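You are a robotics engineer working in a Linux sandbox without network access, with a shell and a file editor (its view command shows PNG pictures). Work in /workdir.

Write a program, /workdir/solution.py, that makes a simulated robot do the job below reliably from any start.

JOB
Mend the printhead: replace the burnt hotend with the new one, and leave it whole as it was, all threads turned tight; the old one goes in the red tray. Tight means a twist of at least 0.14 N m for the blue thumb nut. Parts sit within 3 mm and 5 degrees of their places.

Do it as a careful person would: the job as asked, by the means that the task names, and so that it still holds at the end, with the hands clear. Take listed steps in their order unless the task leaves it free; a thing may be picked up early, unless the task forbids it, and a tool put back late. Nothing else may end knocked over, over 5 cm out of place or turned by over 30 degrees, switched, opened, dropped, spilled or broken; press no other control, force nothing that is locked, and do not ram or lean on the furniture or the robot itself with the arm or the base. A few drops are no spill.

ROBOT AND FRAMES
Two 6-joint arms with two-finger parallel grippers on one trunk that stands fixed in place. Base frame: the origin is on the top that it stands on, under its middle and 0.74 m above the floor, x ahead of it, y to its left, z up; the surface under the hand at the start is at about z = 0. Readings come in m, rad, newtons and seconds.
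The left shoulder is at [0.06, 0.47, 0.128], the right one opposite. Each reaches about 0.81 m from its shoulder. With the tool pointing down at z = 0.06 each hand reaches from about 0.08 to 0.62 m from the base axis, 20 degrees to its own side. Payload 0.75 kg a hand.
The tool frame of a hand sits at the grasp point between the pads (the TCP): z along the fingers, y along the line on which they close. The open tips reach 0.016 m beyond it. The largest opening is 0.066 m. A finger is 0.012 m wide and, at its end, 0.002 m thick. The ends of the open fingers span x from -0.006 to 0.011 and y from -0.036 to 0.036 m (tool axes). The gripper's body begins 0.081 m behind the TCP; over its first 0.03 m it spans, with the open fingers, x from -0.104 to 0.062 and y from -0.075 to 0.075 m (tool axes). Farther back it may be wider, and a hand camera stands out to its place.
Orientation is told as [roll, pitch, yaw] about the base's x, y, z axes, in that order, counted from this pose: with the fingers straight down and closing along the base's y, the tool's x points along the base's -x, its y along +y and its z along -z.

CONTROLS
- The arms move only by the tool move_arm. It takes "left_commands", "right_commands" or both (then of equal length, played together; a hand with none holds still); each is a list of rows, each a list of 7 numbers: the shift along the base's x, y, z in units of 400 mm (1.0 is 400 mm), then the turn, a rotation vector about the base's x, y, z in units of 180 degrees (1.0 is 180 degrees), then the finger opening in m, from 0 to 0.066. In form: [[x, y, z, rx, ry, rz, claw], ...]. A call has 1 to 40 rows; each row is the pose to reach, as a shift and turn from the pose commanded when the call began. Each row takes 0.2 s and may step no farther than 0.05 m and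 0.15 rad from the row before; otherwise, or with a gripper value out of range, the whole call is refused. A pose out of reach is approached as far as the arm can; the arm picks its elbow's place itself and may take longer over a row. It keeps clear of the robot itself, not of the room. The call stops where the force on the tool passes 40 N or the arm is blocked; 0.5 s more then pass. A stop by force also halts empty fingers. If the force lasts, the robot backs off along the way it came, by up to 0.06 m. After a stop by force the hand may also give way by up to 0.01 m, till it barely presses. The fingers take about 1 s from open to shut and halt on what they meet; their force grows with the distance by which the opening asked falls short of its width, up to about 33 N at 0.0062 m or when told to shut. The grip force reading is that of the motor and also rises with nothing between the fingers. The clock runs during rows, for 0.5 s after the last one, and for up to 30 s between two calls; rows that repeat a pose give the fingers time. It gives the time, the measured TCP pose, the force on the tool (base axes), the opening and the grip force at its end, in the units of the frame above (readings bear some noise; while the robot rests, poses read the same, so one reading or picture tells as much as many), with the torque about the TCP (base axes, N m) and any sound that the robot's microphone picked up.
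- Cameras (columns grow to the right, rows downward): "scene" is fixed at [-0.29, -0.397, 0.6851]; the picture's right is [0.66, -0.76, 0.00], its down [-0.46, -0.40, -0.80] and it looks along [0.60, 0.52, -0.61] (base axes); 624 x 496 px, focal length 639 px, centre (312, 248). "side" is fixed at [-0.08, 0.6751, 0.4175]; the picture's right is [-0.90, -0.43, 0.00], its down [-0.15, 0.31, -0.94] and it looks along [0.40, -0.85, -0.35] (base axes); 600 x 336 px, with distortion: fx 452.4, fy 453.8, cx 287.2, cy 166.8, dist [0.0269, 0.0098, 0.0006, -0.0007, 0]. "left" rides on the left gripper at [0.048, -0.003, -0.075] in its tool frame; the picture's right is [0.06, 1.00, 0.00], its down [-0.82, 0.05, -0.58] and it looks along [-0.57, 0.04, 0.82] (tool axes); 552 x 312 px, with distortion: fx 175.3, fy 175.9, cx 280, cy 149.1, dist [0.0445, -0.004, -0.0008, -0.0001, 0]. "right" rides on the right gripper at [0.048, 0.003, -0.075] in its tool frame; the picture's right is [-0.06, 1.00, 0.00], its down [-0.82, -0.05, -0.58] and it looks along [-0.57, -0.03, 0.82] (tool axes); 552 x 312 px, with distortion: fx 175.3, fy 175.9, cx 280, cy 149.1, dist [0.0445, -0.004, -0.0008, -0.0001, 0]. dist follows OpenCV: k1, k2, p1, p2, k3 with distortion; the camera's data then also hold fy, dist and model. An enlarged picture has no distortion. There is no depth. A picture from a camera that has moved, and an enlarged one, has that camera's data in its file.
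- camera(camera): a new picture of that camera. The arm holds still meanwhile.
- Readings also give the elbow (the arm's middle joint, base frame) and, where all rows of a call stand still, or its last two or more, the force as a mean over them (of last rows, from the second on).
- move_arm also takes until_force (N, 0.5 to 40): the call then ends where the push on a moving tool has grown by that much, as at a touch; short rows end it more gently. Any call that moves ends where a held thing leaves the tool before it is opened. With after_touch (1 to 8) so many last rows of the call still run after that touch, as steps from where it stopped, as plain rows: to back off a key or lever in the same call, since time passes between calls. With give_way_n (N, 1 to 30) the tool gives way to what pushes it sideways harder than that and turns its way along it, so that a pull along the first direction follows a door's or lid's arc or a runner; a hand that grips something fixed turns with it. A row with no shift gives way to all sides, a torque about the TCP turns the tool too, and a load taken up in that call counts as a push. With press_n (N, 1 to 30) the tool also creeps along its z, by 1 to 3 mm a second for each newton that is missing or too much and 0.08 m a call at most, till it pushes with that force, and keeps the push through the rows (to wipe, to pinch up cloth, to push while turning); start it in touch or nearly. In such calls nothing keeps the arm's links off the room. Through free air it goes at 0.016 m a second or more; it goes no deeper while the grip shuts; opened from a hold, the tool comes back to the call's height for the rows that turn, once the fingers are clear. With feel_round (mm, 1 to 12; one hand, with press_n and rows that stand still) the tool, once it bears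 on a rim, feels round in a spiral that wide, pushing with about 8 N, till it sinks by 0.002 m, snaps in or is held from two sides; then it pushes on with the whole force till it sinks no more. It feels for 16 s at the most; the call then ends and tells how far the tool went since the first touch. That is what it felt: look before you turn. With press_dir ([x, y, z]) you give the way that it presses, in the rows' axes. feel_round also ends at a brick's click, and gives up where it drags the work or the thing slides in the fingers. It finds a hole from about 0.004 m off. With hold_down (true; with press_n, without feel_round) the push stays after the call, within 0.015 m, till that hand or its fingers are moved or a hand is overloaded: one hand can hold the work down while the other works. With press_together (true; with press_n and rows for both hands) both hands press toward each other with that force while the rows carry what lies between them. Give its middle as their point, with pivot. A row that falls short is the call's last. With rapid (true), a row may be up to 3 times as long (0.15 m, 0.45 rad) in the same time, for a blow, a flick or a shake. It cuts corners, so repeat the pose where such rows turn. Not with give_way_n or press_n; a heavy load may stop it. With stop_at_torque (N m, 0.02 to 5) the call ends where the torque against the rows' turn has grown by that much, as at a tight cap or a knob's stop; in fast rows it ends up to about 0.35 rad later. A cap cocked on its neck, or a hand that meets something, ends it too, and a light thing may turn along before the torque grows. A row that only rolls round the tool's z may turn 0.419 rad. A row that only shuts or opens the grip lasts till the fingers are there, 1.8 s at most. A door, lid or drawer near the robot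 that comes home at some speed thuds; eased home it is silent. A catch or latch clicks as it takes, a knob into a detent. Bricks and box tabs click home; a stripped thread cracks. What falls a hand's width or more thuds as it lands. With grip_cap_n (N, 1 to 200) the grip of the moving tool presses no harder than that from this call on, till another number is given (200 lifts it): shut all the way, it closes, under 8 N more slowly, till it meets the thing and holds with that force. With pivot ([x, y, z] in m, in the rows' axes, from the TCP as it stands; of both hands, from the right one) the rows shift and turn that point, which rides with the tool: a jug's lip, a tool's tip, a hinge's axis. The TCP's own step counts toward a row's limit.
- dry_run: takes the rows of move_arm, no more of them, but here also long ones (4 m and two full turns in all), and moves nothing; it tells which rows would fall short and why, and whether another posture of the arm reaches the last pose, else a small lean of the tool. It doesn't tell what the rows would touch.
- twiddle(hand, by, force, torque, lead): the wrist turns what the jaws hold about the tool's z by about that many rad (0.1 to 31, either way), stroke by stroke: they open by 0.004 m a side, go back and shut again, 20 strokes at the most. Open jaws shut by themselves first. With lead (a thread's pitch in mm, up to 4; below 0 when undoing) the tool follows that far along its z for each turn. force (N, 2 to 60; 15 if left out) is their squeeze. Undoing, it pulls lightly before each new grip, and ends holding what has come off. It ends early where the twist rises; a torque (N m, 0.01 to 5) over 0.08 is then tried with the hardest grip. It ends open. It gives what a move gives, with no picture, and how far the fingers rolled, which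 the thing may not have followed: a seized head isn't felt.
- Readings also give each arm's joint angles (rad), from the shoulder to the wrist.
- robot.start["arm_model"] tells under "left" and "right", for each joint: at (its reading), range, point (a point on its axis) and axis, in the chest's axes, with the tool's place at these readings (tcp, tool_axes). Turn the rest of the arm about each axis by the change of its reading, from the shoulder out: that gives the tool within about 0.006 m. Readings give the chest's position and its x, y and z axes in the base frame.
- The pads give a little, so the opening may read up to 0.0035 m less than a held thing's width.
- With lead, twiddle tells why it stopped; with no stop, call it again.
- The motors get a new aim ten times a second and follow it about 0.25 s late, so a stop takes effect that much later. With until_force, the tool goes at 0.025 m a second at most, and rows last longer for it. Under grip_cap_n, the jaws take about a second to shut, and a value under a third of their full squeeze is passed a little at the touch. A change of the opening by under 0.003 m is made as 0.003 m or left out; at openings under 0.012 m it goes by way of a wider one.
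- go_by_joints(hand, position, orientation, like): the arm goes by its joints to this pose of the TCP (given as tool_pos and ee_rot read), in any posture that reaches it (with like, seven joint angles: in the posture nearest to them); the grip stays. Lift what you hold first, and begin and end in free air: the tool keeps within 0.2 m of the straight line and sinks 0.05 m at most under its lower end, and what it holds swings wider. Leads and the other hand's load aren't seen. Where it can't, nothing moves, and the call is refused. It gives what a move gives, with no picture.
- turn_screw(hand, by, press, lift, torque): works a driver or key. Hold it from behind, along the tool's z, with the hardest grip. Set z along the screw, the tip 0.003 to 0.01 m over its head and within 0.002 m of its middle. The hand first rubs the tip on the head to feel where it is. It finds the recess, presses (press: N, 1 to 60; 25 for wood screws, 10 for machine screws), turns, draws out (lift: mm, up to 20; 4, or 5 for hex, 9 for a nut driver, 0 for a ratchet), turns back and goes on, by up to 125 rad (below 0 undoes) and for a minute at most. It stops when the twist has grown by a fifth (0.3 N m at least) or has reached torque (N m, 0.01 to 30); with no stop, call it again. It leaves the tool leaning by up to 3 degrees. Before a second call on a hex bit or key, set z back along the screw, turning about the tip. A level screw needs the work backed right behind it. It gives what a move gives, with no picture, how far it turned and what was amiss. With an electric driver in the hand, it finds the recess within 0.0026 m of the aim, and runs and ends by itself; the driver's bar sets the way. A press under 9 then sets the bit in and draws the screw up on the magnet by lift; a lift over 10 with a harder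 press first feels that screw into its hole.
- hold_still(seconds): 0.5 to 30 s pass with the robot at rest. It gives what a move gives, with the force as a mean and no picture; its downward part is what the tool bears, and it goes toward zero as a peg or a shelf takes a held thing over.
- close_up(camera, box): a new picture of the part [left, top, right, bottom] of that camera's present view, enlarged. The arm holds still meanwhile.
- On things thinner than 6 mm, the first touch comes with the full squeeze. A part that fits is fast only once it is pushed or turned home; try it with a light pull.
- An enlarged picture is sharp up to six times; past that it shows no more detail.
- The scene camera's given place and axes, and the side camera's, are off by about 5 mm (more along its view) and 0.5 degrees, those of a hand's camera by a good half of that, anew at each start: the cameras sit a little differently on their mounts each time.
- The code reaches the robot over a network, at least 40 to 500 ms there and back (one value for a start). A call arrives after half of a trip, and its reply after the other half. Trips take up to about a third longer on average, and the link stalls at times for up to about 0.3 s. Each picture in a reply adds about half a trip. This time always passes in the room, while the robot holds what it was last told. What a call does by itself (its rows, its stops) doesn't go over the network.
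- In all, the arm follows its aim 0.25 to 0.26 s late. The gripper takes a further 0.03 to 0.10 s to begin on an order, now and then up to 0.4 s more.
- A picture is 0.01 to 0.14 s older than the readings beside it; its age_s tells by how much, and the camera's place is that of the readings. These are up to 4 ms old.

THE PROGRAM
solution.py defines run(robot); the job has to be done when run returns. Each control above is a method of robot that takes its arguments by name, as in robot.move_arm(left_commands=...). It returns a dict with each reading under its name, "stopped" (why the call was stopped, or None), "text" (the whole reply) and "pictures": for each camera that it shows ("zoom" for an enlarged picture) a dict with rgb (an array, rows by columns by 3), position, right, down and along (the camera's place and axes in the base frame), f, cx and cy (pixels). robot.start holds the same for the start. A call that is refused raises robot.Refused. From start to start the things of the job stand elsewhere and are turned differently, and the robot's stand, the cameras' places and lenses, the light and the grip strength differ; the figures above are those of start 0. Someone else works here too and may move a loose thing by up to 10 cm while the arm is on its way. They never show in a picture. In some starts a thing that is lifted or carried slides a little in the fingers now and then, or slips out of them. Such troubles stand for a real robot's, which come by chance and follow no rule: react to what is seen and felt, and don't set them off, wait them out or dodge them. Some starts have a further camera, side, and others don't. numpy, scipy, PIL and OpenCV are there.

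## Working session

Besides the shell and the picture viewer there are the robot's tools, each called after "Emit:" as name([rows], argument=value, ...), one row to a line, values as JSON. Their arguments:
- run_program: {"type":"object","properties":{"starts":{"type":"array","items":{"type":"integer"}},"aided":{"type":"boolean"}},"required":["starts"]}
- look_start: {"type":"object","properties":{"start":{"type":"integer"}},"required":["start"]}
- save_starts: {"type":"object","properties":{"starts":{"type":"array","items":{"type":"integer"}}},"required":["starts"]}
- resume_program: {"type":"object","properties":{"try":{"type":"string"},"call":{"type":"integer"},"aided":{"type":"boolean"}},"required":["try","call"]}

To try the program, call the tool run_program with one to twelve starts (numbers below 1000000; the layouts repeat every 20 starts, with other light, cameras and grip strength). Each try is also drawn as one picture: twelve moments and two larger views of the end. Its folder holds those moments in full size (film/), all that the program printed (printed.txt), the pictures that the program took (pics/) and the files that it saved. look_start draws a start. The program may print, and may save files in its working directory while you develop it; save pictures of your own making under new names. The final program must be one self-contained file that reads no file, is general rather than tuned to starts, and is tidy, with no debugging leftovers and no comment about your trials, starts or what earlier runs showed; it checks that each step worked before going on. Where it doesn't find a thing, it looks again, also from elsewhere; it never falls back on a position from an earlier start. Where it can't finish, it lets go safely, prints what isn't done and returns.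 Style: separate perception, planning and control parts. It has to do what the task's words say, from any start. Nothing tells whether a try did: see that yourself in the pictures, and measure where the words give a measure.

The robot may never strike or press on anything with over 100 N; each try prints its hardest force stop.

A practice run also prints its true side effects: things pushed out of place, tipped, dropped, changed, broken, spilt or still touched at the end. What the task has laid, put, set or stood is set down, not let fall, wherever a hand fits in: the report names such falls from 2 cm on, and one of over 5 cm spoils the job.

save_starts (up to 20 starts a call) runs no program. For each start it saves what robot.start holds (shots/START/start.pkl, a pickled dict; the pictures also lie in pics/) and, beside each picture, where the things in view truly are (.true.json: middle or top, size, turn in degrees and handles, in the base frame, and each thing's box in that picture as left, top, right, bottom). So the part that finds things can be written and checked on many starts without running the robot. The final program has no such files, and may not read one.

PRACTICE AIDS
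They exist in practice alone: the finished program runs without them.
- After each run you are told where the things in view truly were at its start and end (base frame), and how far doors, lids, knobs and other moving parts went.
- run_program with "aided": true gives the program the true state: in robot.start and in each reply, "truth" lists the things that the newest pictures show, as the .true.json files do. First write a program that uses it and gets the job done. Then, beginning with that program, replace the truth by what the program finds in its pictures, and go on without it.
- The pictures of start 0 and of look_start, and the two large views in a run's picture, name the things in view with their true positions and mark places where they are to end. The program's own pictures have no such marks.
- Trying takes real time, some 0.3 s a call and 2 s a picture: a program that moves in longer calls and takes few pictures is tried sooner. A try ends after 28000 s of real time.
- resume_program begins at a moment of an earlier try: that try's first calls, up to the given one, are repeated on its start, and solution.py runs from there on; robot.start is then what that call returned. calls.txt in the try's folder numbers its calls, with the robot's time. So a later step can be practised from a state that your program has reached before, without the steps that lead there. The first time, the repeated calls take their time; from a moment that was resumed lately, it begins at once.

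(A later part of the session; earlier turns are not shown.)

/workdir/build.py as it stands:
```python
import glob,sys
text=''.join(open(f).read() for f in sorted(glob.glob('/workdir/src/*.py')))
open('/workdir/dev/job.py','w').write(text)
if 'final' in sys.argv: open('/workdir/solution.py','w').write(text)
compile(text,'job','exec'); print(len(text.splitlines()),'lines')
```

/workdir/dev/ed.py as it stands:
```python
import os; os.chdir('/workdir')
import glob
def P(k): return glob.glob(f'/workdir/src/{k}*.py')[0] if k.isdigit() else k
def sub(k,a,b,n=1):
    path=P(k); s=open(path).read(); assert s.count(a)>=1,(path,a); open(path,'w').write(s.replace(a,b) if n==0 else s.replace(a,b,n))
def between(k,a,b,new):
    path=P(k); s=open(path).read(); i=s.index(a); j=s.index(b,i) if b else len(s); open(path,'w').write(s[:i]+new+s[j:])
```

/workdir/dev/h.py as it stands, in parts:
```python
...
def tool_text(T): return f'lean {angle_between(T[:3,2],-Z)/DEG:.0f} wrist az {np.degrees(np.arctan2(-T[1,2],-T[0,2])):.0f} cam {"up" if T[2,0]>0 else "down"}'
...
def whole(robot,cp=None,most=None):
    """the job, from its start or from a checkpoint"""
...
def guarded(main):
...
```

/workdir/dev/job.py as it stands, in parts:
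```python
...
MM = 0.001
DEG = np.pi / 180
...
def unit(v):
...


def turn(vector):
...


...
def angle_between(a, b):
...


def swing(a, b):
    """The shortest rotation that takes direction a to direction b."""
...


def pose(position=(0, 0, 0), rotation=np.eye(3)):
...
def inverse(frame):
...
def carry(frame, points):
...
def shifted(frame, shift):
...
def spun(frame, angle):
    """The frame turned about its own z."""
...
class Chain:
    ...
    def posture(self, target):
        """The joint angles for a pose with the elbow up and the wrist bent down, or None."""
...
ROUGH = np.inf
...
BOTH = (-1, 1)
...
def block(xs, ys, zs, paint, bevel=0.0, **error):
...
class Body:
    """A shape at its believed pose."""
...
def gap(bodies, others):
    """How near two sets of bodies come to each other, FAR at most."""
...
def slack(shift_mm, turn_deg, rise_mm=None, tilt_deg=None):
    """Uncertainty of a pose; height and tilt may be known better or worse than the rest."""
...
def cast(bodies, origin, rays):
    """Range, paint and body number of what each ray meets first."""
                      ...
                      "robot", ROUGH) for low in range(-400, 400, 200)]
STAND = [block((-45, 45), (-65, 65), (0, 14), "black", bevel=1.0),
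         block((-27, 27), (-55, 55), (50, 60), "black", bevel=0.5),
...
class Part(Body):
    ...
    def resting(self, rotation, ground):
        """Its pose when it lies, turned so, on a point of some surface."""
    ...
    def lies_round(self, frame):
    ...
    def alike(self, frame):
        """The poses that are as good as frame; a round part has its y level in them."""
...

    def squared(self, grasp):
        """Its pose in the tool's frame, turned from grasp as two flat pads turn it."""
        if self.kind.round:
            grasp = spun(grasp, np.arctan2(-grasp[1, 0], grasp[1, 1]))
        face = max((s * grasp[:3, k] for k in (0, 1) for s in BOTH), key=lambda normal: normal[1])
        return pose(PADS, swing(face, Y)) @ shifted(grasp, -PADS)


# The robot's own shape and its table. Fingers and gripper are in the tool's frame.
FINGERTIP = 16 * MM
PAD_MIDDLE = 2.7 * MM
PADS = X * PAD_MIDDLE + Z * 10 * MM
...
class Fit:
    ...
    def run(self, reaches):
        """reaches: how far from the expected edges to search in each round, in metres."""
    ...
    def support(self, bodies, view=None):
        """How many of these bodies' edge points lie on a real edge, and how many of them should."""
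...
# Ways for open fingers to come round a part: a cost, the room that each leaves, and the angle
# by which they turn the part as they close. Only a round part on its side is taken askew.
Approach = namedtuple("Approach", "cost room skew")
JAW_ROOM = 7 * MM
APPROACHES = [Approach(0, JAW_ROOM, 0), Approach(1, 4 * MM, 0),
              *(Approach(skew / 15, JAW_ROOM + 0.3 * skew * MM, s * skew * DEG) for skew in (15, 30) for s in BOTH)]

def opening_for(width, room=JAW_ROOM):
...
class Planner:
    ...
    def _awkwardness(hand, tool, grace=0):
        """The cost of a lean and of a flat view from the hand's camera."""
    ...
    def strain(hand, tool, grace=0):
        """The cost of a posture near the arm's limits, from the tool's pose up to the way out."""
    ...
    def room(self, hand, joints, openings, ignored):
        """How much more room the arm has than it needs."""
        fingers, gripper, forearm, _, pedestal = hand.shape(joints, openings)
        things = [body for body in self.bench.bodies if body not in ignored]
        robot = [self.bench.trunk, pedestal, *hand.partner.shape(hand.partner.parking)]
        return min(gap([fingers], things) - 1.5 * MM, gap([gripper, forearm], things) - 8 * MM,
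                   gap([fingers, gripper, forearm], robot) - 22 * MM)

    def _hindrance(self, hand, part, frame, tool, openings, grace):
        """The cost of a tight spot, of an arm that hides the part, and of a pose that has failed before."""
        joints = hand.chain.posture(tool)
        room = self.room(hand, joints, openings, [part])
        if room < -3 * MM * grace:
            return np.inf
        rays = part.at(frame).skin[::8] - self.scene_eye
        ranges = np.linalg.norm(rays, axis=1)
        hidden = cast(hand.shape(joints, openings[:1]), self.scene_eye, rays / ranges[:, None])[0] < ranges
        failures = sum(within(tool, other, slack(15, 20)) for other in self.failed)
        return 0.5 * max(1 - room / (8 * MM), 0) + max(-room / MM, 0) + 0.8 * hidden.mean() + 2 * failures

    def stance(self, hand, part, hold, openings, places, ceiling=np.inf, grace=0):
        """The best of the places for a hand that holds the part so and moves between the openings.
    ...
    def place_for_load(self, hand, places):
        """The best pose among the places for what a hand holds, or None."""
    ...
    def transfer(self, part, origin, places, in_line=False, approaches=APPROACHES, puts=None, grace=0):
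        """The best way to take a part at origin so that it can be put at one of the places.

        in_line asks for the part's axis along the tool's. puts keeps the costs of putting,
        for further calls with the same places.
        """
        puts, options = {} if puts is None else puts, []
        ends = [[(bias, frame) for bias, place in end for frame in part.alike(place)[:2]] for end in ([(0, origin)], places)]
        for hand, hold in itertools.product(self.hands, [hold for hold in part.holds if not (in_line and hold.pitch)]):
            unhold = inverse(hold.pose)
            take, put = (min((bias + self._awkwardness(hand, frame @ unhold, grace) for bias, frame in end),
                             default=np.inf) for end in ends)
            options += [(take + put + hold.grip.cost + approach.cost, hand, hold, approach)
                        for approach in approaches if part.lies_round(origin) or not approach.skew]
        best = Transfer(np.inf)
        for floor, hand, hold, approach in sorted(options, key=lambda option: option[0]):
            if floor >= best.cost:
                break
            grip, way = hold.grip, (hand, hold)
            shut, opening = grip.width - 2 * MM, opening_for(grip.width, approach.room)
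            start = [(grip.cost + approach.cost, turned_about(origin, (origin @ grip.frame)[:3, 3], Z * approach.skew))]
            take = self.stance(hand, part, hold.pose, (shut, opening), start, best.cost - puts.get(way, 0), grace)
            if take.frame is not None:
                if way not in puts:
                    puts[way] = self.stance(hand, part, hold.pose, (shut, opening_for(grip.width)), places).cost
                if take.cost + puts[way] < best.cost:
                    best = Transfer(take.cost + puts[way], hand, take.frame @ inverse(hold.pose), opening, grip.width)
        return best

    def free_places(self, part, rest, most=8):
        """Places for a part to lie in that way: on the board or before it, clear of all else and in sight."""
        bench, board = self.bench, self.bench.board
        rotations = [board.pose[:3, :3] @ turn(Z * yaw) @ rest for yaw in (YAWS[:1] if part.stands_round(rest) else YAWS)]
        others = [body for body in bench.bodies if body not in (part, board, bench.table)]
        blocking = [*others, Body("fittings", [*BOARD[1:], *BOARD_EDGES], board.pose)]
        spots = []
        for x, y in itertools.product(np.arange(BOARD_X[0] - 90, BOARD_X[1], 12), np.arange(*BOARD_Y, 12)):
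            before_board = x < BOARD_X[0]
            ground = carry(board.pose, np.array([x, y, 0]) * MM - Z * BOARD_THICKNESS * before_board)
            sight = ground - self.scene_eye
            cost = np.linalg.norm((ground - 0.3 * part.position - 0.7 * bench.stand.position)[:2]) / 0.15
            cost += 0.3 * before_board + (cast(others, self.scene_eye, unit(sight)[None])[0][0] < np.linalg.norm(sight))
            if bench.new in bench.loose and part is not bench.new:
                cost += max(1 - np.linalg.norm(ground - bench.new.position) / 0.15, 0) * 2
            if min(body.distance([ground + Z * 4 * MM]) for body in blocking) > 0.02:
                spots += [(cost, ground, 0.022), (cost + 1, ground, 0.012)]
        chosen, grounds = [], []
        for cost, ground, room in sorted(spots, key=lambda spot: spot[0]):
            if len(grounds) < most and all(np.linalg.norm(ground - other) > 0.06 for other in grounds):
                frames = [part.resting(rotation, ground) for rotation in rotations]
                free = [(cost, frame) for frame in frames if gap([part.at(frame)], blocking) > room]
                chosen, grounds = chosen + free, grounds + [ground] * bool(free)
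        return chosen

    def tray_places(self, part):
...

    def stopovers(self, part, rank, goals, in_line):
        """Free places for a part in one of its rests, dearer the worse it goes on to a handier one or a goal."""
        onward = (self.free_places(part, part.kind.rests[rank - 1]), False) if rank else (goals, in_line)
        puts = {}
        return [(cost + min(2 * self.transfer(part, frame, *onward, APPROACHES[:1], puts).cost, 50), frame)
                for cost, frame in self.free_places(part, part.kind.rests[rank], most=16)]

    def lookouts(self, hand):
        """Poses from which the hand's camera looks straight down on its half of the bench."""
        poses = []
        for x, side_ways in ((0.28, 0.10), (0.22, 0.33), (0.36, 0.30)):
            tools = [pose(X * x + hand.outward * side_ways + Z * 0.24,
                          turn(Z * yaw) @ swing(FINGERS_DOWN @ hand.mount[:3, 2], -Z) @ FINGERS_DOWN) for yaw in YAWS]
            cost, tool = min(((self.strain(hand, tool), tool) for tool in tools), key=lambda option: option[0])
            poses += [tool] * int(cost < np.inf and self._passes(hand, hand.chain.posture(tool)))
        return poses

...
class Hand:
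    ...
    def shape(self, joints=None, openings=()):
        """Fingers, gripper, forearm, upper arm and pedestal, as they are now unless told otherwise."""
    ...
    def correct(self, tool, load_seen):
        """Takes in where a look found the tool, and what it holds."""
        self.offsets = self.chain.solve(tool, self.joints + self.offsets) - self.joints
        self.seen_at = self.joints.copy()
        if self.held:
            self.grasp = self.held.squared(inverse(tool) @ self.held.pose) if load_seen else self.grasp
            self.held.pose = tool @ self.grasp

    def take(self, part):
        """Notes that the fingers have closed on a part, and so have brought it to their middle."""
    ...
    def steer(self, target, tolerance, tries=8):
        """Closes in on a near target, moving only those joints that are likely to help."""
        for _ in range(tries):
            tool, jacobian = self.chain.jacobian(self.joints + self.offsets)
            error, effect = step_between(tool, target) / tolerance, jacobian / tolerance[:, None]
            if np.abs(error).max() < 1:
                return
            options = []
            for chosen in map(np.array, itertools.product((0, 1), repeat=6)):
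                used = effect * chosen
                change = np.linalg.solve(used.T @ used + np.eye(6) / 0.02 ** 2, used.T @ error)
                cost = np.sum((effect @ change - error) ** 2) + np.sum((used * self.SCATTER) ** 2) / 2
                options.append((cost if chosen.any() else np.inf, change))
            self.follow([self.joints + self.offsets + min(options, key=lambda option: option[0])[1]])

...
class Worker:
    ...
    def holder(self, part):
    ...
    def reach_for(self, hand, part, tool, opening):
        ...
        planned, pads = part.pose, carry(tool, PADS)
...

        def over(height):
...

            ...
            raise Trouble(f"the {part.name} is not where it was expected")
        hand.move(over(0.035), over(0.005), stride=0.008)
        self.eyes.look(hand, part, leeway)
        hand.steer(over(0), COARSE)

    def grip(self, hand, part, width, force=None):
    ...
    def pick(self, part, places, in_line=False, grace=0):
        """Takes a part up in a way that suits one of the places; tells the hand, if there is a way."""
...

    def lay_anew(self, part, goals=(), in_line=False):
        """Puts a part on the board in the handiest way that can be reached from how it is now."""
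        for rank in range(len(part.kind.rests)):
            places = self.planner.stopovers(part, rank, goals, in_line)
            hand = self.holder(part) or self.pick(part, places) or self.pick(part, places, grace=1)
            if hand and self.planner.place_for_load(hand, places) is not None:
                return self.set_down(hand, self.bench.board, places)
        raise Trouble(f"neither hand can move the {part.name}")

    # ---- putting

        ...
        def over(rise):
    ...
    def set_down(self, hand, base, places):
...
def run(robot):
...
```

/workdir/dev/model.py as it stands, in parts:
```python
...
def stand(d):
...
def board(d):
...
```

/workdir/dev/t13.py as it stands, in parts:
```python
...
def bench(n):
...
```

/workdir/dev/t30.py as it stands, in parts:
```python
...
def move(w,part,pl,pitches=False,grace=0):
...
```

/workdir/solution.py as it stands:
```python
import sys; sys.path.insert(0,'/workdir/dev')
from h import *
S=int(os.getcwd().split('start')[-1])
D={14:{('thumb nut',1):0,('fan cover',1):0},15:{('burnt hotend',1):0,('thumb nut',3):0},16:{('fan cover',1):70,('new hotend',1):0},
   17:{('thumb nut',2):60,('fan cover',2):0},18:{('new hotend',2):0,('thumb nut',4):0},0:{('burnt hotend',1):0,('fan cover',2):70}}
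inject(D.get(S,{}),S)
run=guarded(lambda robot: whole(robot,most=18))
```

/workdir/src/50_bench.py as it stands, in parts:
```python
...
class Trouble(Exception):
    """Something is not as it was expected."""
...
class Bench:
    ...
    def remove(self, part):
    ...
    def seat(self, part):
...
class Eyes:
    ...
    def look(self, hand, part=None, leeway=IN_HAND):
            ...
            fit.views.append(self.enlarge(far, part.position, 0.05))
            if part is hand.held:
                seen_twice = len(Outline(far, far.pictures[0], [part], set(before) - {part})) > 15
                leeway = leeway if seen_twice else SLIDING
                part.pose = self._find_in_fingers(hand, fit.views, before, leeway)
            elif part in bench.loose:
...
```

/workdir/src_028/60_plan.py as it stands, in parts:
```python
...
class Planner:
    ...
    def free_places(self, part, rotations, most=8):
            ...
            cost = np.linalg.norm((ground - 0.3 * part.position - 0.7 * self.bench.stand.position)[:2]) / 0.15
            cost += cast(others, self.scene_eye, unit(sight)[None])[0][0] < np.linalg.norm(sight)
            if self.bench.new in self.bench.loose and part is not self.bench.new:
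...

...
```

```bash
cd /workdir/dev; python3 - <<'E'
from ed import *
# 1 squared
between('30',"    def squared(self, grasp):","\n\n# The robot's own",'''    def squared(self, grasp, most=np.pi):
        """Its pose in the tool's frame, turned from grasp as two flat pads turn it, unless by more than most."""
        if self.kind.round:
            grasp = spun(grasp, np.arctan2(-grasp[1, 0], grasp[1, 1]))
        face = max((s * grasp[:3, k] for k in (0, 1) for s in BOTH), key=lambda normal: normal[1])
        return pose(PADS, swing(face, Y)) @ shifted(grasp, -PADS) if angle_between(face, Y) < most else grasp
''')
sub('70',"""            self.grasp = self.held.squared(inverse(tool) @ self.held.pose) if load_seen else self.grasp
""","""            if load_seen:
                self.grasp = self.held.squared(inverse(tool) @ self.held.pose, 7 * DEG)
""")
# 2 skew as fallback
sub('60',"Approach(skew / 15, JAW_ROOM","Approach(skew / 6, JAW_ROOM")
sub('60',"Only a round part on its side is taken askew.","Only a round part on its side is taken askew, and only with grace.")
sub('60',"for approach in approaches if part.lies_round(origin) or not approach.skew]","for approach in approaches if grace and part.lies_round(origin) or not approach.skew]")
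# 3
sub('60',"return 0.5 * max(1 - room / (8 * MM), 0) + max(-room / MM, 0) + 0.8","return 2 * max(1 - room / (7 * MM), 0) ** 2 + 0.8")
sub('70',"""            if np.abs(error).max() < 1:
                return
""","""            if np.abs(error).max() < 1:
                return
            if np.linalg.norm((target - tool)[:3, 3]) > 12 * MM:
                raise Trouble("something is in the hand's way")
""")
sub('80',"""        hand.move(over(0.035), over(0.005), stride=0.008)
""","""        hand.move(over(0.035), over(0.025), stride=0.008)
        hand.steer(over(0.025), slack(1.2, 1.5, 3))
        hand.move(over(0.005), stride=0.006)
""")
# 4
sub('30',"STAND = [block((-45, 45)","""CLUTTER_ROOM = [block((-100, 200), (s * 340, s * 540), (-12, 38), "robot", error=ROUGH) for s in BOTH]
STAND = [block((-45, 45)""")
sub('60',"""        robot = [self.bench.trunk, pedestal, *hand.partner.shape(hand.partner.parking)]
        return min(gap([fingers], things) - 1.5 * MM, gap([gripper, forearm], things) - 8 * MM,""",
"""        clutter = Body("clutter", CLUTTER_ROOM, self.bench.board.pose)
        robot = [self.bench.trunk, pedestal, *hand.partner.shape(hand.partner.parking)]
        return min(gap([fingers], things) - 1.5 * MM, gap([gripper, forearm], [*things, clutter]) - 8 * MM,""")
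# 5
sub('80',"""        raise Trouble(f"neither hand can move the {part.name}")
""","""        if not self.holder(part):
            raise Trouble(f"neither hand can move the {part.name}")
        self.set_down(self.holder(part), self.bench.board, self.planner.free_places(part, part.pose[:3, :3], most=16))
""")
sub('80','''"""Puts a part on the board in the handiest way that can be reached from how it is now."""''','''"""Puts a part on the board in the handiest way that can be reached from how it is now, else as it hangs."""''')
# 6
sub('60',"""            cost += 0.3 * before_board + (cast(""","""            cost += max(x - 40, 0) / 50 + 0.3 * before_board
            cost += (cast(""")
sub('60',"""            cost += (cast(others, self.scene_eye, unit(sight)[None])[0][0] < np.linalg.norm(sight))""","""            cost += cast(others, self.scene_eye, unit(sight)[None])[0][0] < np.linalg.norm(sight)""")
E
cd /workdir; python3 build.py; cd dev; export OMP_NUM_THREADS=1 OPENBLAS_NUM_THREADS=1; python3 replay.py -o ../runs/031_start14/looks/0292.pkl;  cat t30.py
```

```text
1983 lines
031_start14/0292 (273, 293) corr 0.7 | new hotend [(127, 131), (0, 0)] [-55. 185.7 29.1] z[40.2 40.7 3.1] T[-55 186 30] y136 t88 3.8s 
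"""planner test: t30.py first last [rand]"""
from t13 import *
import t13
from multiprocessing import Pool
def move(w,part,pl,pitches=False,grace=0):
    P,b=w.planner,w.bench; T=P.transfer(part,part.pose,pl,pitches,grace=grace)
    if T.hand is None: return None
    H=T.hand; H.joints=H.parking.copy(); H.width=T.opening
    P.route(H,shifted(T.tool,Z*.045)); H.joints=H.chain.posture(T.tool); H.take(part); b.remove(part); H.width=T.width
    fr=P.place_for_load(H,pl)
    if fr is None: raise Trouble('nostance')
    c=fr@inverse(H.grasp); P.route(H,shifted(c,Z*.03)); H.joints=H.parking.copy(); H.held=None; part.pose=fr; b.loose.append(part)
    POSES.append((H.side,T.tool)); POSES.append((H.side,c))
    return f'{H.side[0]}{T.cost:.1f}'+'*'*(T.opening>T.width+.0141)
POSES=[]
def one(k):
    t13.YAW0=90 if k in (13,19) else -90; w=bench(k%20); b,P=w.bench,w.planner; out=[]; rng=np.random.default_rng(k); t0=time.time(); POSES.clear()
    try:
        def jog(part):
            home=part.position
            for _ in range(200):
                g=home+turn(Z*rng.uniform(0,7))@X*rng.uniform(.03,.1); b.remove(part); g[2]=b.height_under(g[None])[0]
                fr=part.resting(turn(Z*rng.uniform(0,7))@LYING,g); o=[x for x in b.bodies if x not in (b.board,b.table)]+[Body('f',[*BOARD[1:],*BOARD_EDGES],b.board.pose)]
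                if g[2]<.013 and g[0]>.03 and gap([part.at(fr)],o)>.004: part.pose=fr; break
            b.loose.append(part)
        if k>=20: jog(b.new)
        out.append('N@'+str((carry(inverse(b.stand.pose),b.new.position)/MM).round().astype(int)[:2].tolist())+f' y{np.degrees(np.arctan2(*b.new.axis[1::-1])):.0f}')
        for nut in b.nuts: r=move(w,nut,P.free_places(nut,UPRIGHT),True); out+=['NUT FAIL'] if r is None else []
        out.append('C:'+str(move(w,b.cover,P.free_places(b.cover,UPRIGHT))))
        out.append('B:'+str(move(w,b.burnt,P.tray_places(b.burnt))))
        goal=[(0,b.seat(b.new))]
        for _ in range(4):
            r=move(w,b.new,goal)
            if r: break
            pl=P.stopovers(b.new,0,goal,False); s=move(w,b.new,pl) or move(w,b.new,pl,grace=1); out.append(f'S:{s}')
            if not s: break
        out.append(f'N:{r}')
        b.remove(b.new); b.built_in.append(b.new)
        r=move(w,b.cover,[(0,b.seat(b.cover))]); b.remove(b.cover); b.built_in.append(b.cover); out+=['COVER BACK FAIL']*(r is None)
        for nut in b.nuts: r=move(w,nut,[(0,b.seat(nut))],True); b.remove(nut); b.built_in.append(nut); out+=['NUT BACK FAIL']*(r is None)
    except Trouble as e: out.append('FAIL '+str(e))
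    return f"{k} {' '.join(out)} {time.time()-t0:.0f}s",list(POSES)
if __name__=='__main__':
    allp=[]
    with Pool(2) as Q:
        for r,p in Q.imap(one,range(int(sys.argv[1]),int(sys.argv[2]))): print(r,flush=True); allp+=p
    pickle.dump(allp,open(f'/tmp/poses_{sys.argv[1]}.pkl','wb'))
```

```bash
cd /workdir/dev; export OMP_NUM_THREADS=1 OPENBLAS_NUM_THREADS=1; (time python3 reg.py a1 3 031) 2>&1 | tail -20; python3 - <<'E'
from ed import *
sub('50',"""            if part is hand.held:
                seen_twice""","""            if part is hand.held:
                if fit.support(bench.bodies)[0] < 100:
                    fit.run([0.016, 0.01, 0.006])
                seen_twice""")
E
cd /workdir; python3 build.py; cd dev; python3 replay.py -o ../runs/031_start16/looks/0265.pkl; python3 reg.py a2 3 031
```

```text
a1 burnt hotend held   n 13 bad 0 sup 0.89 1.32 rms [1.3, 0.99, 0.63] mean z -0.41
a1 burnt hotend in     n  4 bad 0 sup 1.40 1.49 rms [0.03, 0.06, 0.72] mean z 0.72
a1 burnt hotend loose  n  4 bad 0 sup 0.88 1.20 rms [1.76, 0.98, 0.59] mean z -0.54
a1 fan cover    held   n 29 bad 0 sup 0.90 0.95 rms [1.16, 0.55, 2.11] mean z 0.2
a1 fan cover    in     n  5 bad 0 sup 0.97 0.98 rms [0.13, 0.21, 0.68] mean z -0.65
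a1 fan cover    loose  n  8 bad 0 sup 0.91 0.94 rms [1.16, 0.94, 0.85] mean z -0.49
a1 new hotend   held   n 28 bad 2 sup 0.32 0.97 rms [0.81, 0.52, 0.43] mean z 0.16
a1 new hotend   held1  n 10 bad 3 sup 0.01 0.86 rms [1.83, 1.82, 6.4] mean z 2.1
a1 new hotend   in     n  2 bad 0 sup 0.94 0.94 rms [0.3, 0.26, 0.85] mean z 0.85
a1 new hotend   loose  n 13 bad 0 sup 0.80 0.97 rms [1.29, 0.59, 0.42] mean z -0.33
a1 thumb nut    held   n 39 bad 0 sup 0.83 0.93 rms [0.89, 0.57, 1.18] mean z 0.06
a1 thumb nut    held1  n 12 bad 0 sup 0.89 0.94 rms [0.91, 0.69, 1.03] mean z 0.64
a1 thumb nut    in     n 95 bad 0 sup 0.91 0.96 rms [0.46, 0.3, 0.7] mean z 0.46
a1 thumb nut    loose  n 16 bad 1 sup 0.57 0.99 rms [0.89, 0.48, 0.79] mean z -0.43
bench [0.6, 0.8, 0.93]

real	1m46.975s
user	3m29.886s
sys	0m1.150s
1985 lines
031_start16/0265 (35, 71) corr 7.9 | fan cover [(313, 319), (253, 268)] [-160.6 -147.8 55.5] z[0. 0.2 57.3] T[-160 -149 54] y-29 t0 1.2s 
a2 burnt hotend held   n 13 bad 0 sup 0.90 1.32 rms [1.3, 0.98, 0.63] mean z -0.41
a2 burnt hotend in     n  4 bad 0 sup 1.40 1.49 rms [0.03, 0.06, 0.72] mean z 0.72
a2 burnt hotend loose  n  4 bad 0 sup 0.88 1.20 rms [1.76, 0.98, 0.59] mean z -0.54
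a2 fan cover    held   n 29 bad 0 sup 0.93 0.95 rms [1.0, 0.53, 0.52] mean z -0.14
a2 fan cover    in     n  5 bad 0 sup 0.97 0.98 rms [0.13, 0.21, 0.68] mean z -0.65
a2 fan cover    loose  n  8 bad 0 sup 0.91 0.94 rms [1.16, 0.94, 0.85] mean z -0.49
a2 new hotend   held   n 28 bad 2 sup 0.32 0.97 rms [0.81, 0.52, 0.43] mean z 0.16
a2 new hotend   held1  n 10 bad 3 sup 0.01 0.86 rms [1.83, 1.82, 6.4] mean z 2.1
a2 new hotend   in     n  2 bad 0 sup 0.94 0.94 rms [0.3, 0.26, 0.85] mean z 0.85
a2 new hotend   loose  n 13 bad 0 sup 0.80 0.97 rms [1.29, 0.59, 0.42] mean z -0.33
a2 thumb nut    held   n 39 bad 0 sup 0.83 0.93 rms [0.89, 0.57, 1.16] mean z 0.07
a2 thumb nut    held1  n 12 bad 0 sup 0.89 0.94 rms [0.87, 0.69, 0.98] mean z 0.58
a2 thumb nut    in     n 95 bad 0 sup 0.91 0.96 rms [0.46, 0.3, 0.7] mean z 0.46
a2 thumb nut    loose  n 16 bad 1 sup 0.57 0.99 rms [0.89, 0.48, 0.79] mean z -0.43
bench [0.6, 0.8, 0.93]
```

```bash
cd /workdir/dev; export OMP_NUM_THREADS=1 OPENBLAS_NUM_THREADS=1; time timeout 570 python3 t30.py 0 20 2>&1 | cut -c1-150
```

```text
0 N@[-84, 113] y81 C:l2.3 B:r6.7 N:l7.1 33s
1 N@[-13, -114] y29 C:l3.0 B:r6.7 S:r21.0 N:r7.6 50s
2 N@[-28, -93] y-73 C:l2.3 B:r7.4 N:r7.3 29s
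3 N@[-55, 177] y31 C:r4.0 B:r6.7 S:l20.1 N:l7.7 49s
4 N@[-65, 106] y-97 C:l3.7 B:r6.5 S:l20.0 N:l8.3 48s
5 N@[-14, 127] y-136 C:l3.4 B:r7.0 S:l22.1 N:l6.7 61s
6 N@[-45, 197] y172 C:l2.9 B:r6.7 S:l18.8 N:l6.7 46s
7 N@[-16, -116] y140 C:l2.3 B:r6.8 S:r21.3 N:r7.9 41s
8 N@[-78, 187] y5 C:r2.8 B:r6.4 S:l18.2 N:l7.4 43s
9 N@[-89, 110] y32 C:l3.3 B:r7.1 N:l6.9 36s
10 N@[-61, 153] y142 C:r3.2 B:r6.6 S:l19.6 N:l7.5 47s
11 N@[-159, 8] y-1 C:l2.4 B:r6.8 N:l7.1 33s
12 N@[-137, 173] y-6 C:l2.7 B:r6.9 S:l16.8 N:l6.4 53s
13 N@[-207, 211] y80 C:l2.5 B:r7.3 S:l27.8* N:l6.8 49s
14 N@[-57, 186] y50 C:r3.3 B:r6.6 S:l21.5 N:l7.4 49s
15 N@[-20, -99] y103 C:l2.1 B:r6.8 S:r21.1 N:r7.9 51s
16 N@[-68, 151] y-107 C:r3.2 B:r6.5 S:l18.8 N:l7.3 50s
17 N@[-7, 189] y-12 C:l4.2 B:r6.8 N:l6.9 34s
18 N@[-24, 129] y-134 C:r3.2 B:r6.6 S:l21.3 N:l7.6 47s
19 N@[-131, 47] y126 C:l3.6 B:r6.8 S:l61.4* S:l54.8 S:l55.5 S:l55.5 N:None 114s
real	8m36.692s
user	15m55.643s
sys	0m0.284s
```

```bash
cd /workdir/dev; cat t13.py; export OMP_NUM_THREADS=1 OPENBLAS_NUM_THREADS=1; cat > t42.py <<'E'
from t30 import *
k=19; t13.YAW0=90; w=bench(k); b,P=w.bench,w.planner
print(b.stand.pose.round(3))
for nut in b.nuts: move(w,nut,P.free_places(nut,UPRIGHT),True)
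move(w,b.cover,P.free_places(b.cover,UPRIGHT)); move(w,b.burnt,P.tray_places(b.burnt))
for p in b.loose: print(p.name,rel(b,p.pose))
goal=[(0,b.seat(b.new))]
for H in w.hands:
    print(H.side,[(round(h.pitch/DEG),h.grip.cost,round(P.stance(H,b.new,h.pose,(h.grip.width-.002,opening_for(h.grip.width)),goal).cost,1)) for h in b.new.holds if abs(h.pitch)<71*DEG and round(h.pitch/DEG)%10==0 and h.grip.cost==0])
E
python3 t42.py
```

```text
from off import *
# planner check on all 20 layouts from the truth
def bench(n):
    r,w=worker(1); T=json.load(open(f'/workdir/shots/{n}/pics/000_scene.true.json'))['things']
    for c in ('side','left','right'):
        try: T+=json.load(open(f'/workdir/shots/{n}/pics/000_{c}.true.json'))['things']
        except Exception: pass
    d={t['name']:t for t in T}
    b=w.bench=w.eyes.bench=Bench(pose([*d['printhead']['centre'][:2],0.012]))
    tray=[t for k,t in d.items() if 'tray' in k][0]
    b.tray.pose=pose([*tray['centre'][:2],0.012]); h=d['new hotend']
    b.new.pose=pose(h['centre'],turn(Z*(h['yaw']+YAW0)*DEG)@LYING); b.loose=[b.tray,b.new]
    cam=pickle.load(open(f'/workdir/shots/{n}/start.pkl','rb'))['pictures']['scene']['position']
    w.planner=Planner(b,w.hands,np.array(cam)); return w
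YAW0=0
if __name__=='__main__':
  for n in (1,2,3,6,13,19):
    r,w=worker(n); b=w.bench=w.eyes.survey(); v=w.eyes.shoot(w.eyes.scene_view())
    ok=[w.eyes.find(p,v) for p in (b.tray,b.new)]
    t=[t for t in r.start['truth'] if t['name']=='new hotend'][0]
    print(n,ok,b.new.position/MM,np.degrees(np.arctan2(*b.new.axis[1::-1])).round(),t['centre'],t['yaw'])
[[1.  0.  0.  0.2]
 [0.  1.  0.  0.1]
 [0.  0.  1.  0. ]
 [0.  0.  0.  1. ]]
tray [ -15. -205.    0.] z[ 0.   0.  57.3]
new hotend [-131.   47.   -1.] z[-33.7  46.4   0. ]
thumb nut [  7.  108.    6.5] z[ 0.   0.  57.3]
thumb nut [ 31.  144.    6.5] z[ 0.   0.  57.3]
fan cover [ 43.  216.   14.5] z[ 0.   0.  57.3]
burnt hotend [ -15.  -205.    14.9] z[57.3  0.   0. ]
left [(-70, 0, inf), (-60, 0, inf), (-50, 0, np.float64(5.5)), (-40, 0, np.float64(4.2)), (-30, 0, np.float64(3.2)), (-20, 0, np.float64(2.3)), (-10, 0, np.float64(1.8)), (0, 0, np.float64(1.3)), (10, 0, np.float64(1.4)), (20, 0, np.float64(1.8)), (30, 0, np.float64(2.2)), (40, 0, np.float64(2.8)), (50, 0, np.float64(3.2)), (60, 0, inf), (70, 0, inf)]
right [(-70, 0, inf), (-60, 0, inf), (-50, 0, np.float64(5.0)), (-40, 0, np.float64(3.7)), (-30, 0, np.float64(2.9)), (-20, 0, np.float64(2.8)), (-10, 0, np.float64(3.7)), (0, 0, inf), (10, 0, np.float64(3.1)), (20, 0, np.float64(2.0)), (30, 0, np.float64(1.6)), (40, 0, np.float64(2.0)), (50, 0, np.float64(2.8)), (60, 0, inf), (70, 0, inf)]
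```

```bash
cd /workdir/dev; export OMP_NUM_THREADS=1 OPENBLAS_NUM_THREADS=1; cat > t42.py <<'E'
from t30 import *
import collections
k=int(sys.argv[1]); t13.YAW0=90 if k in (13,19) else -90; w=bench(k); b,P=w.bench,w.planner
for nut in b.nuts: move(w,nut,P.free_places(nut,UPRIGHT),True)
move(w,b.cover,P.free_places(b.cover,UPRIGHT)); move(w,b.burnt,P.tray_places(b.burnt))
goal=[(0,b.seat(b.new))]
pl=P.stopovers(b.new,0,goal,False); G=collections.defaultdict(list)
for c,f in pl: G[tuple((carry(inverse(b.stand.pose),f[:3,3])/MM).round().astype(int)[:2].tolist())].append(f'{np.degrees(np.arctan2(f[1,2],f[0,2])):.0f}:{c:.0f}')
for k,v in G.items(): print(k,' '.join(x for x in v if int(x.split(':')[1])<50),len(v))
for g in (0,1):
    T=P.transfer(b.new,b.new.pose,pl,grace=g); print(g,T.cost,T.hand and (T.hand.side,tool_text(T.tool),T.opening,T.width))
    T=P.transfer(b.new,b.new.pose,[(0,b.new.pose)],grace=g); print(' same place',g,T.cost,T.hand and (T.hand.side,tool_text(T.tool),T.opening,T.width))
E
python3 t42.py 19
```

```text
(-137, 12)  3
(-137, 72)  3
(-137, -60)  4
(55, -108)  1
(-149, 132) 30:16 60:16 -30:16 12
(-149, -120) 30:17 6
(-53, 108)  4
(-137, 192)  3
(-41, -96)  2
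(-137, -180)  4
(79, 120)  1
(91, 12)  2
(-185, 228) -30:17 12
(-173, -228) 30:18 -60:16 -30:16 12
(-137, 276)  3
(-65, 192)  1
0 inf None
 same place 0 inf None
1 61.374330685159904 ('left', 'lean 30 wrist az -39 cam down', 0.045, 0.022)
 same place 1 inf None
```

```bash
cd /workdir/dev; grep -E "<find>|<reach>.*hotend|new hotend" ../runs/028_start19/log.txt | sed -E 's/ +/ /g' | cut -c1-200 | head -14;  grep -E "<find>|<reach>.*new" ../runs/028_start13/log.txt ../runs/030_start13/log.txt ../runs/027_start11/log.txt -h | grep new | sed -E 's/ +/ /g' | cut -c1-200 | head
```

```text
 6 4 <find> tray scene True [ 217.8 -145.8 12. ] [ 0. 0. 57.3] cpu 0.6
 6 4 <find_seated> new hotend False cpu 0.0
 8 4 <find> new hotend scene True [102.4 106.8 10.9] [-33.3 46.6 0. ] cpu 0.7
 262 326 <reach> right burnt hotend lean 45 wrist az -75 cam down open 36
 306 386 == build_in new hotend
 306 386 <reach> left new hotend lean 25 wrist az -24 cam down open 54
 311 414 look l bench (115, 115) corr 7.3 | new hotend [(103, 108), (76, 76)] at [-130.7 46.7 -1.5] z[-33.4 46.5 -0.3] T[-131 47 -1] y36 t90 tool [21.2 5.7 42.5] w54.0 cpu 0.5
 315 417 look l bench (115, 116) corr 0.9 | new hotend [(112, 117), (75, 75)] at [-130.6 46.6 -1.8] z[-33.4 46.5 -0.3] T[-131 47 -1] y36 t90 tool [10.7 6.3 9.7] w54.0 cpu 0.3
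 322 422 look l bench (108, 109) corr 0.7 | new hotend [(31, 90), (22, 27)] at [-122.7 49.3 14.8] z[-52.2 23.6 -0. ] T[-123 48 15] y62 t90 tool [17.5 -0.2 2.8] w20.7 cpu 0.5
 326 430 look l bench (83, 83) corr 5.5 | new hotend [(34, 87), (1, 6)] at [ 75. -141.8 58.8] z[ -0.6 -57.3 -1.7] T[ 76 -140 59] y175 t91 tool [17.6 -0.2 2.7] w20.7 cpu 0.7
 331 434 look l bench (74, 74) corr 2.0 | new hotend [(43, 87), (4, 9)] at [ 74.5 -143.8 17.3] z[ 0.1 -57.3 -0. ] T[ 76 -142 17] y177 t90 tool [17.7 -0.1 2.5] w20.7 cpu 0.5
 335 437 look l bench (64, 64) corr 0.8 | new hotend [(46, 85), (3, 12)] at [ 72.1 -145.9 10.2] z[ -0.6 -57.3 -0.2] T[ 73 -144 11] y176 t90 tool [17.6 -0. 2.5] w20.7 cpu 0.5
 340 441 look l bench (96, 96) corr 0.8 | new hotend [(109, 112), (21, 21)] at [ 73.3 -146.2 10.2] z[ -4.2 -57.1 -0.2] T[ 73 -144 11] y176 t90 tool [27.7 3. 25.3] w34.8 cpu 0.4
 347 448 <reach> right new hotend lean 35 wrist az -94 cam down open 36
 8 4 <find> new hotend scene True [ 35.1 242.1 10.9] [-11. -56.2 -0. ] cpu 0.6
 370 570 <reach> left new hotend lean 30 wrist az 50 cam up open 48
 8 4 <find> new hotend scene True [ 33.4 232.9 10.9] [10.3 56.4 -0. ] cpu 1.5
 310 490 <reach> left new hotend lean 35 wrist az 50 cam down open 54
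 8 4 <find> new hotend scene True [72.5 81. 10.9] [-57.3 0.8 0. ] cpu 0.7
 325 509 <reach> left new hotend lean 35 wrist az -1 cam down open 36
 366 589 <reach> right new hotend lean 35 wrist az -90 cam down open 36
```

```bash
cd /workdir/dev; export OMP_NUM_THREADS=1 OPENBLAS_NUM_THREADS=1; cat > t43.py <<'E'
from t30 import *
def go(k):
    t13.YAW0=90 if k in (13,19) else -90; w=bench(k); b,P=w.bench,w.planner
    for nut in b.nuts: move(w,nut,P.free_places(nut,UPRIGHT),True)
    move(w,b.cover,P.free_places(b.cover,UPRIGHT)); move(w,b.burnt,P.tray_places(b.burnt))
    goal=[(0,b.seat(b.new))]; out=[f'{k} {b.stand.position/MM} '+' '.join(f'{p.name[:5]}{(carry(inverse(b.stand.pose),p.position)/MM).round().astype(int)[:2].tolist()}' for p in b.loose)]
    b.remove(b.new); puts={}
    blocking=[x for x in b.bodies if x not in (b.board,b.table)]+[Body('f',[*BOARD[1:],*BOARD_EDGES],b.board.pose)]
    for x in range(100,-190,-30):
        row=f'{x:5d} '
        for y in range(270,-280,-30):
            g=carry(b.board.pose,np.array([x,y,0])*MM-Z*BOARD_THICKNESS*(x<-95)); n=f=0
            for yaw in YAWS:
                fr=b.new.resting(turn(Z*yaw)@LYING,g)
                if gap([b.new.at(fr)],blocking)>.008:
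                    f+=1; n+=P.transfer(b.new,fr,goal,False,APPROACHES[:1],puts).cost<12
            row+=f'{n:x}/{f:x} ' if f else ' .  '
        out.append(row)
    return '\n'.join(out)
with Pool(2) as Q:
    for r in Q.imap(go,map(int,sys.argv[1:])): print(r)
E
time python3 t43.py 19 5
```

```text
19 [235.  70.  12.] tray[-15, -205] new h[-131, 47] thumb[7, 108] thumb[31, 144] fan c[43, 216] burnt[-15, -205]
  100  .   .   .  0/2 0/2 0/2 0/2 0/2 0/2 0/2 0/2 0/2 0/2 0/2 0/2 0/2 0/2 0/2  .  
   70 0/3  .   .   .  0/6 0/a 0/6  .  0/1 0/2 0/1  .  1/6 2/c 1/8 2/8 2/8 1/7 0/2 
   40 1/5  .   .   .   .   .   .   .   .   .   .   .   .  0/3  .   .   .   .   .  
   10 1/6  .   .   .   .   .   .   .   .   .   .   .  0/1  .   .   .   .   .   .  
  -20 0/4  .   .   .   .   .   .   .   .   .   .   .   .  0/1  .   .   .   .   .  
  -50 0/4  .   .   .   .  0/6  .   .   .   .   .   .   .   .   .   .   .   .   .  
  -80  .   .   .   .   .   .   .   .   .   .   .   .   .   .   .   .   .   .   .  
 -110  .   .   .   .   .   .   .   .   .   .   .   .   .   .   .   .   .   .   .  
 -140 0/c 1/c 1/c 1/c 3/c 3/c 3/c 1/c 1/c 0/c 0/c 0/c 2/c 3/c 2/c 1/c 1/c 1/c 0/c 
 -170 0/c 1/c 2/c 3/c 4/c 4/c 4/c 4/c 3/c 3/c 0/6  .  0/1 0/8 2/c 2/c 1/c 2/c 1/c 
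5 [235.  70.  12.] tray[-15, -205] new h[-14, 127] thumb[91, -12] thumb[31, 264] fan c[55, 204] burnt[-15, -205]
  100  .   .   .   .  0/2 0/2 0/2 0/2  .   .   .  0/1 0/2 0/2 0/2 0/2 0/2 0/2  .  
   70  .   .   .   .  0/5 0/c 0/6  .  0/1  .   .   .  1/6 2/c 1/8 2/8 2/8 1/7 0/2 
   40  .   .   .   .  0/2 1/c  .   .   .   .   .   .   .  0/3  .   .   .   .   .  
   10  .   .   .   .   .  3/c 0/1  .   .   .   .   .  0/1  .   .   .   .   .   .  
  -20 1/4  .   .   .   .  1/4  .   .   .   .   .   .   .  0/1  .   .   .   .   .  
  -50 0/4  .   .   .   .  0/6  .   .   .   .   .   .   .   .   .   .   .   .   .  
  -80  .   .   .   .   .   .   .   .   .   .   .   .   .   .   .   .   .   .   .  
 -110  .   .   .   .   .   .   .   .   .   .   .   .   .   .   .   .   .   .   .  
 -140 0/c 1/c 1/c 1/c 3/c 3/c 3/c 1/c 1/c 0/c 0/c 0/c 2/c 3/c 2/c 1/c 1/c 1/c 0/c 
 -170 0/c 1/c 2/c 3/c 4/c 4/c 4/c 4/c 3/c 3/c 0/6  .  0/1 0/8 2/c 2/c 1/c 2/c 1/c 
real	1m47.837s
user	3m29.028s
sys	0m0.182s
```

```bash
cd /workdir/dev; python3 - <<'E'
from ed import *
sub('60',"def free_places(self, part, rest, most=8):","def free_places(self, part, rest, most=8, apart=0.06):")
sub('60',"np.linalg.norm(ground - other) > 0.06 for","np.linalg.norm(ground - other) > apart for")
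between('60',"    def stopovers(","    def lookouts(",'''    def stopovers(self, part, goals, in_line):
        """Choice after choice of places where a part can be laid to be taken anew, the best first.

        For each of its rests come the places from which it goes on to a goal or to a handier rest,
        then any others. Last come places for it as it is turned now.
        """
        for rest in part.kind.rests:
            places, puts = self.free_places(part, rest, most=80, apart=0.03), {}
            for first in range(0, len(places), 80):
                yield [(cost + 2 * self.transfer(part, frame, goals, in_line, APPROACHES[:1], puts).cost, frame)
                       for cost, frame in places[first:first + 80]]
            yield places
            goals, in_line = self.free_places(part, rest), False
        yield self.free_places(part, part.pose[:3, :3], most=16)

''')
between('80',"    def lay_anew(","    # ---- putting",'''    def lay_anew(self, part, goals=(), in_line=False):
        """Lays a part down in the handiest way that can be reached from how it is now."""
        for places in self.planner.stopovers(part, goals, in_line):
            hand = self.holder(part) or self.pick(part, places) or self.pick(part, places, grace=1)
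            if hand and self.planner.place_for_load(hand, places) is not None:
                return self.set_down(hand, self.bench.board, places)
        raise Trouble(f"neither hand can move the {part.name}")

''')
sub('dev/t30.py',"pl=P.stopovers(b.new,0,goal,False); s=move(w,b.new,pl) or move(w,b.new,pl,grace=1); out.append(f'S:{s}')",
"""for n,pl in enumerate(P.stopovers(b.new,goal,False)):
                s=move(w,b.new,pl) or move(w,b.new,pl,grace=1)
                if s: break
            out.append(f'S{n}:{s}'+str((carry(inverse(b.stand.pose),b.new.position)/MM).round().astype(int)[:2].tolist()))""")
E
cd ..; python3 build.py; cd dev; export OMP_NUM_THREADS=1 OPENBLAS_NUM_THREADS=1; time timeout 570 python3 t30.py 12 20 2>&1 | cut -c1-150
```

```text
1990 lines
12 N@[-137, 173] y-6 C:l2.7 B:r6.9 S0:l16.6[-137, 156] N:l6.5 55s
13 N@[-207, 211] y80 C:l2.5 B:r7.3 S0:l27.1*[-173, 132] N:l6.7 50s
14 N@[-57, 186] y50 C:r3.3 B:r6.6 S0:l21.5[19, 168] N:l7.4 58s
15 N@[-20, -99] y103 C:l2.1 B:r6.8 S1:r20.4[79, -240] N:r7.6 73s
16 N@[-68, 151] y-107 C:r3.2 B:r6.5 S0:l18.8[55, 192] N:l7.0 58s
17 N@[-7, 189] y-12 C:l4.2 B:r6.8 N:l6.9 33s
18 N@[-24, 129] y-134 C:r3.2 B:r6.6 S0:l20.4[19, 144] N:l7.3 53s
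19 N@[-131, 47] y126 C:l3.6 B:r6.8 S4:l11.7*[-53, 108] S3:l24.1[-17, 276] N:l8.6 168s
real	5m35.079s
user	9m4.001s
sys	0m0.202s
```

```bash
cd /workdir/dev; export OMP_NUM_THREADS=1 OPENBLAS_NUM_THREADS=1; cat > t42.py <<'E'
from t30 import *
import collections
k=int(sys.argv[1]); t13.YAW0=90 if k in (13,19) else -90; w=bench(k); b,P=w.bench,w.planner
for nut in b.nuts: move(w,nut,P.free_places(nut,UPRIGHT),True)
move(w,b.cover,P.free_places(b.cover,UPRIGHT)); move(w,b.burnt,P.tray_places(b.burnt))
goal=[(0,b.seat(b.new))]
xy=lambda f:tuple((carry(inverse(b.stand.pose),f[:3,3])/MM).round().astype(int)[:2].tolist())
t0=time.time(); pl=next(P.stopovers(b.new,goal,False)); print(time.time()-t0,[(xy(f),round(np.degrees(np.arctan2(f[1,2],f[0,2]))),round(c)) for c,f in pl if c<99])
t0=time.time(); al=P.free_places(b.new,LYING,80,.03); print(time.time()-t0,len(al),list(dict.fromkeys(xy(f) for c,f in al)))
T=P.transfer(b.new,b.new.pose,al,grace=1); print(T.cost,T.hand and (T.hand.side,tool_text(T.tool),T.opening,T.width))
H=T.hand; H.joints=H.chain.posture(T.tool); H.take(b.new); b.remove(b.new); H.width=T.width
for x,y,yaw in ((73,-144,270),(73,-120,270),(73,-96,270),(73,-144,240),(73,-144,300)):
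    fr=b.new.resting(turn(Z*yaw*DEG)@LYING,carry(b.board.pose,np.array([x,y,0])*MM))
    for f in b.new.alike(fr):
        t=f@inverse(H.grasp); print(x,y,yaw,tool_text(t),P._awkwardness(H,t),P.strain(H,t),P.strain(H,t,1), H.chain.posture(t) is not None and P.room(H,H.chain.posture(t),(.02,.036),[]))
E
python3 t42.py 19 | cut -c1-900
```

```text
17.46730875968933 [((-173, 12), 0, 16), ((-173, 12), 30, 16), ((-173, 12), 60, 18), ((-173, 48), 0, 15), ((-173, 48), 30, 16), ((-173, 48), 60, 17), ((-137, -96), -60, 16), ((-173, 84), 0, 16), ((-173, 84), 30, 16), ((-173, 84), 60, 17), ((-173, 84), -30, 17), ((-173, 120), 0, 16), ((-173, 120), 30, 16), ((-173, 120), 60, 17), ((-173, 120), -30, 16), ((-137, 156), 60, 16)]
9.241205930709839 270 [(-137, 12), (-137, 48), (-137, -24), (-137, 84), (-137, -60), (-173, 12), (-173, 48), (-137, 120), (-137, -96), (-173, 84), (55, -108), (-173, 120), (-137, 156), (-137, -132), (-173, 156), (-173, -132), (-53, 108), (-137, 192), (-137, -168), (-41, -96), (-5, -96), (-173, 192), (-173, -168), (79, 120), (-137, 228), (91, 12), (-137, -204), (91, 48), (91, -24), (-173, 228), (-173, -204), (91, 84), (91, -60), (79, -132), (-137, 264), (-137, -240), (91, -96), (-173, 264), (-65, 192), (-173, -240), (-173, -24), (79, -168), (-137, -276), (-173, -276), (79, -204), (79, -240), (-53, 264), (19, 264), (-17, 276), (79, 156), (55, 276), (79, -276)]
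11.697407687879785 ('left', 'lean 30 wrist az -39 cam down', 0.045, 0.022)
73 -144 270 lean 150 wrist az 90 cam up inf inf inf -0.03501813534621187
73 -144 270 lean 30 wrist az 90 cam down 1.4880526305459763 0.9280884178547502 0.9280884178547502 0.0012788523345670356
73 -120 270 lean 150 wrist az 90 cam up inf inf inf -0.04382548797378989
73 -120 270 lean 30 wrist az 90 cam down 1.4880526305459763 0.5410721351259073 0.5410721351259073 -0.006685218568639344
73 -96 270 lean 150 wrist az 90 cam up inf inf inf -0.04434186324365908
73 -96 270 lean 30 wrist az 90 cam down 1.4880526305459763 0.3385801364108556 0.3385801364108556 -0.012953285070750421
73 -144 240 lean 150 wrist az 60 cam up inf inf inf False
73 -144 240 lean 30 wrist az 60 cam down 1.4880526305459765 inf 2.1108764935633895 -0.012900804381663487
73 -144 300 lean 150 wrist az 120 cam up inf inf inf -0.03177425824424243
73 -144 300 lean 30 wrist az 120 cam down 1.4880526305459763 0.8023643024165663 0.8023643024165663 0.0012788523171053472
```

```bash
cd /workdir; cat > solution.py <<'E'
import sys; sys.path.insert(0,'/workdir/dev')
from h import *
run=guarded(lambda robot: whole(robot,most=20))
E
cp -r src src_032
```

```text
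(no output)
```

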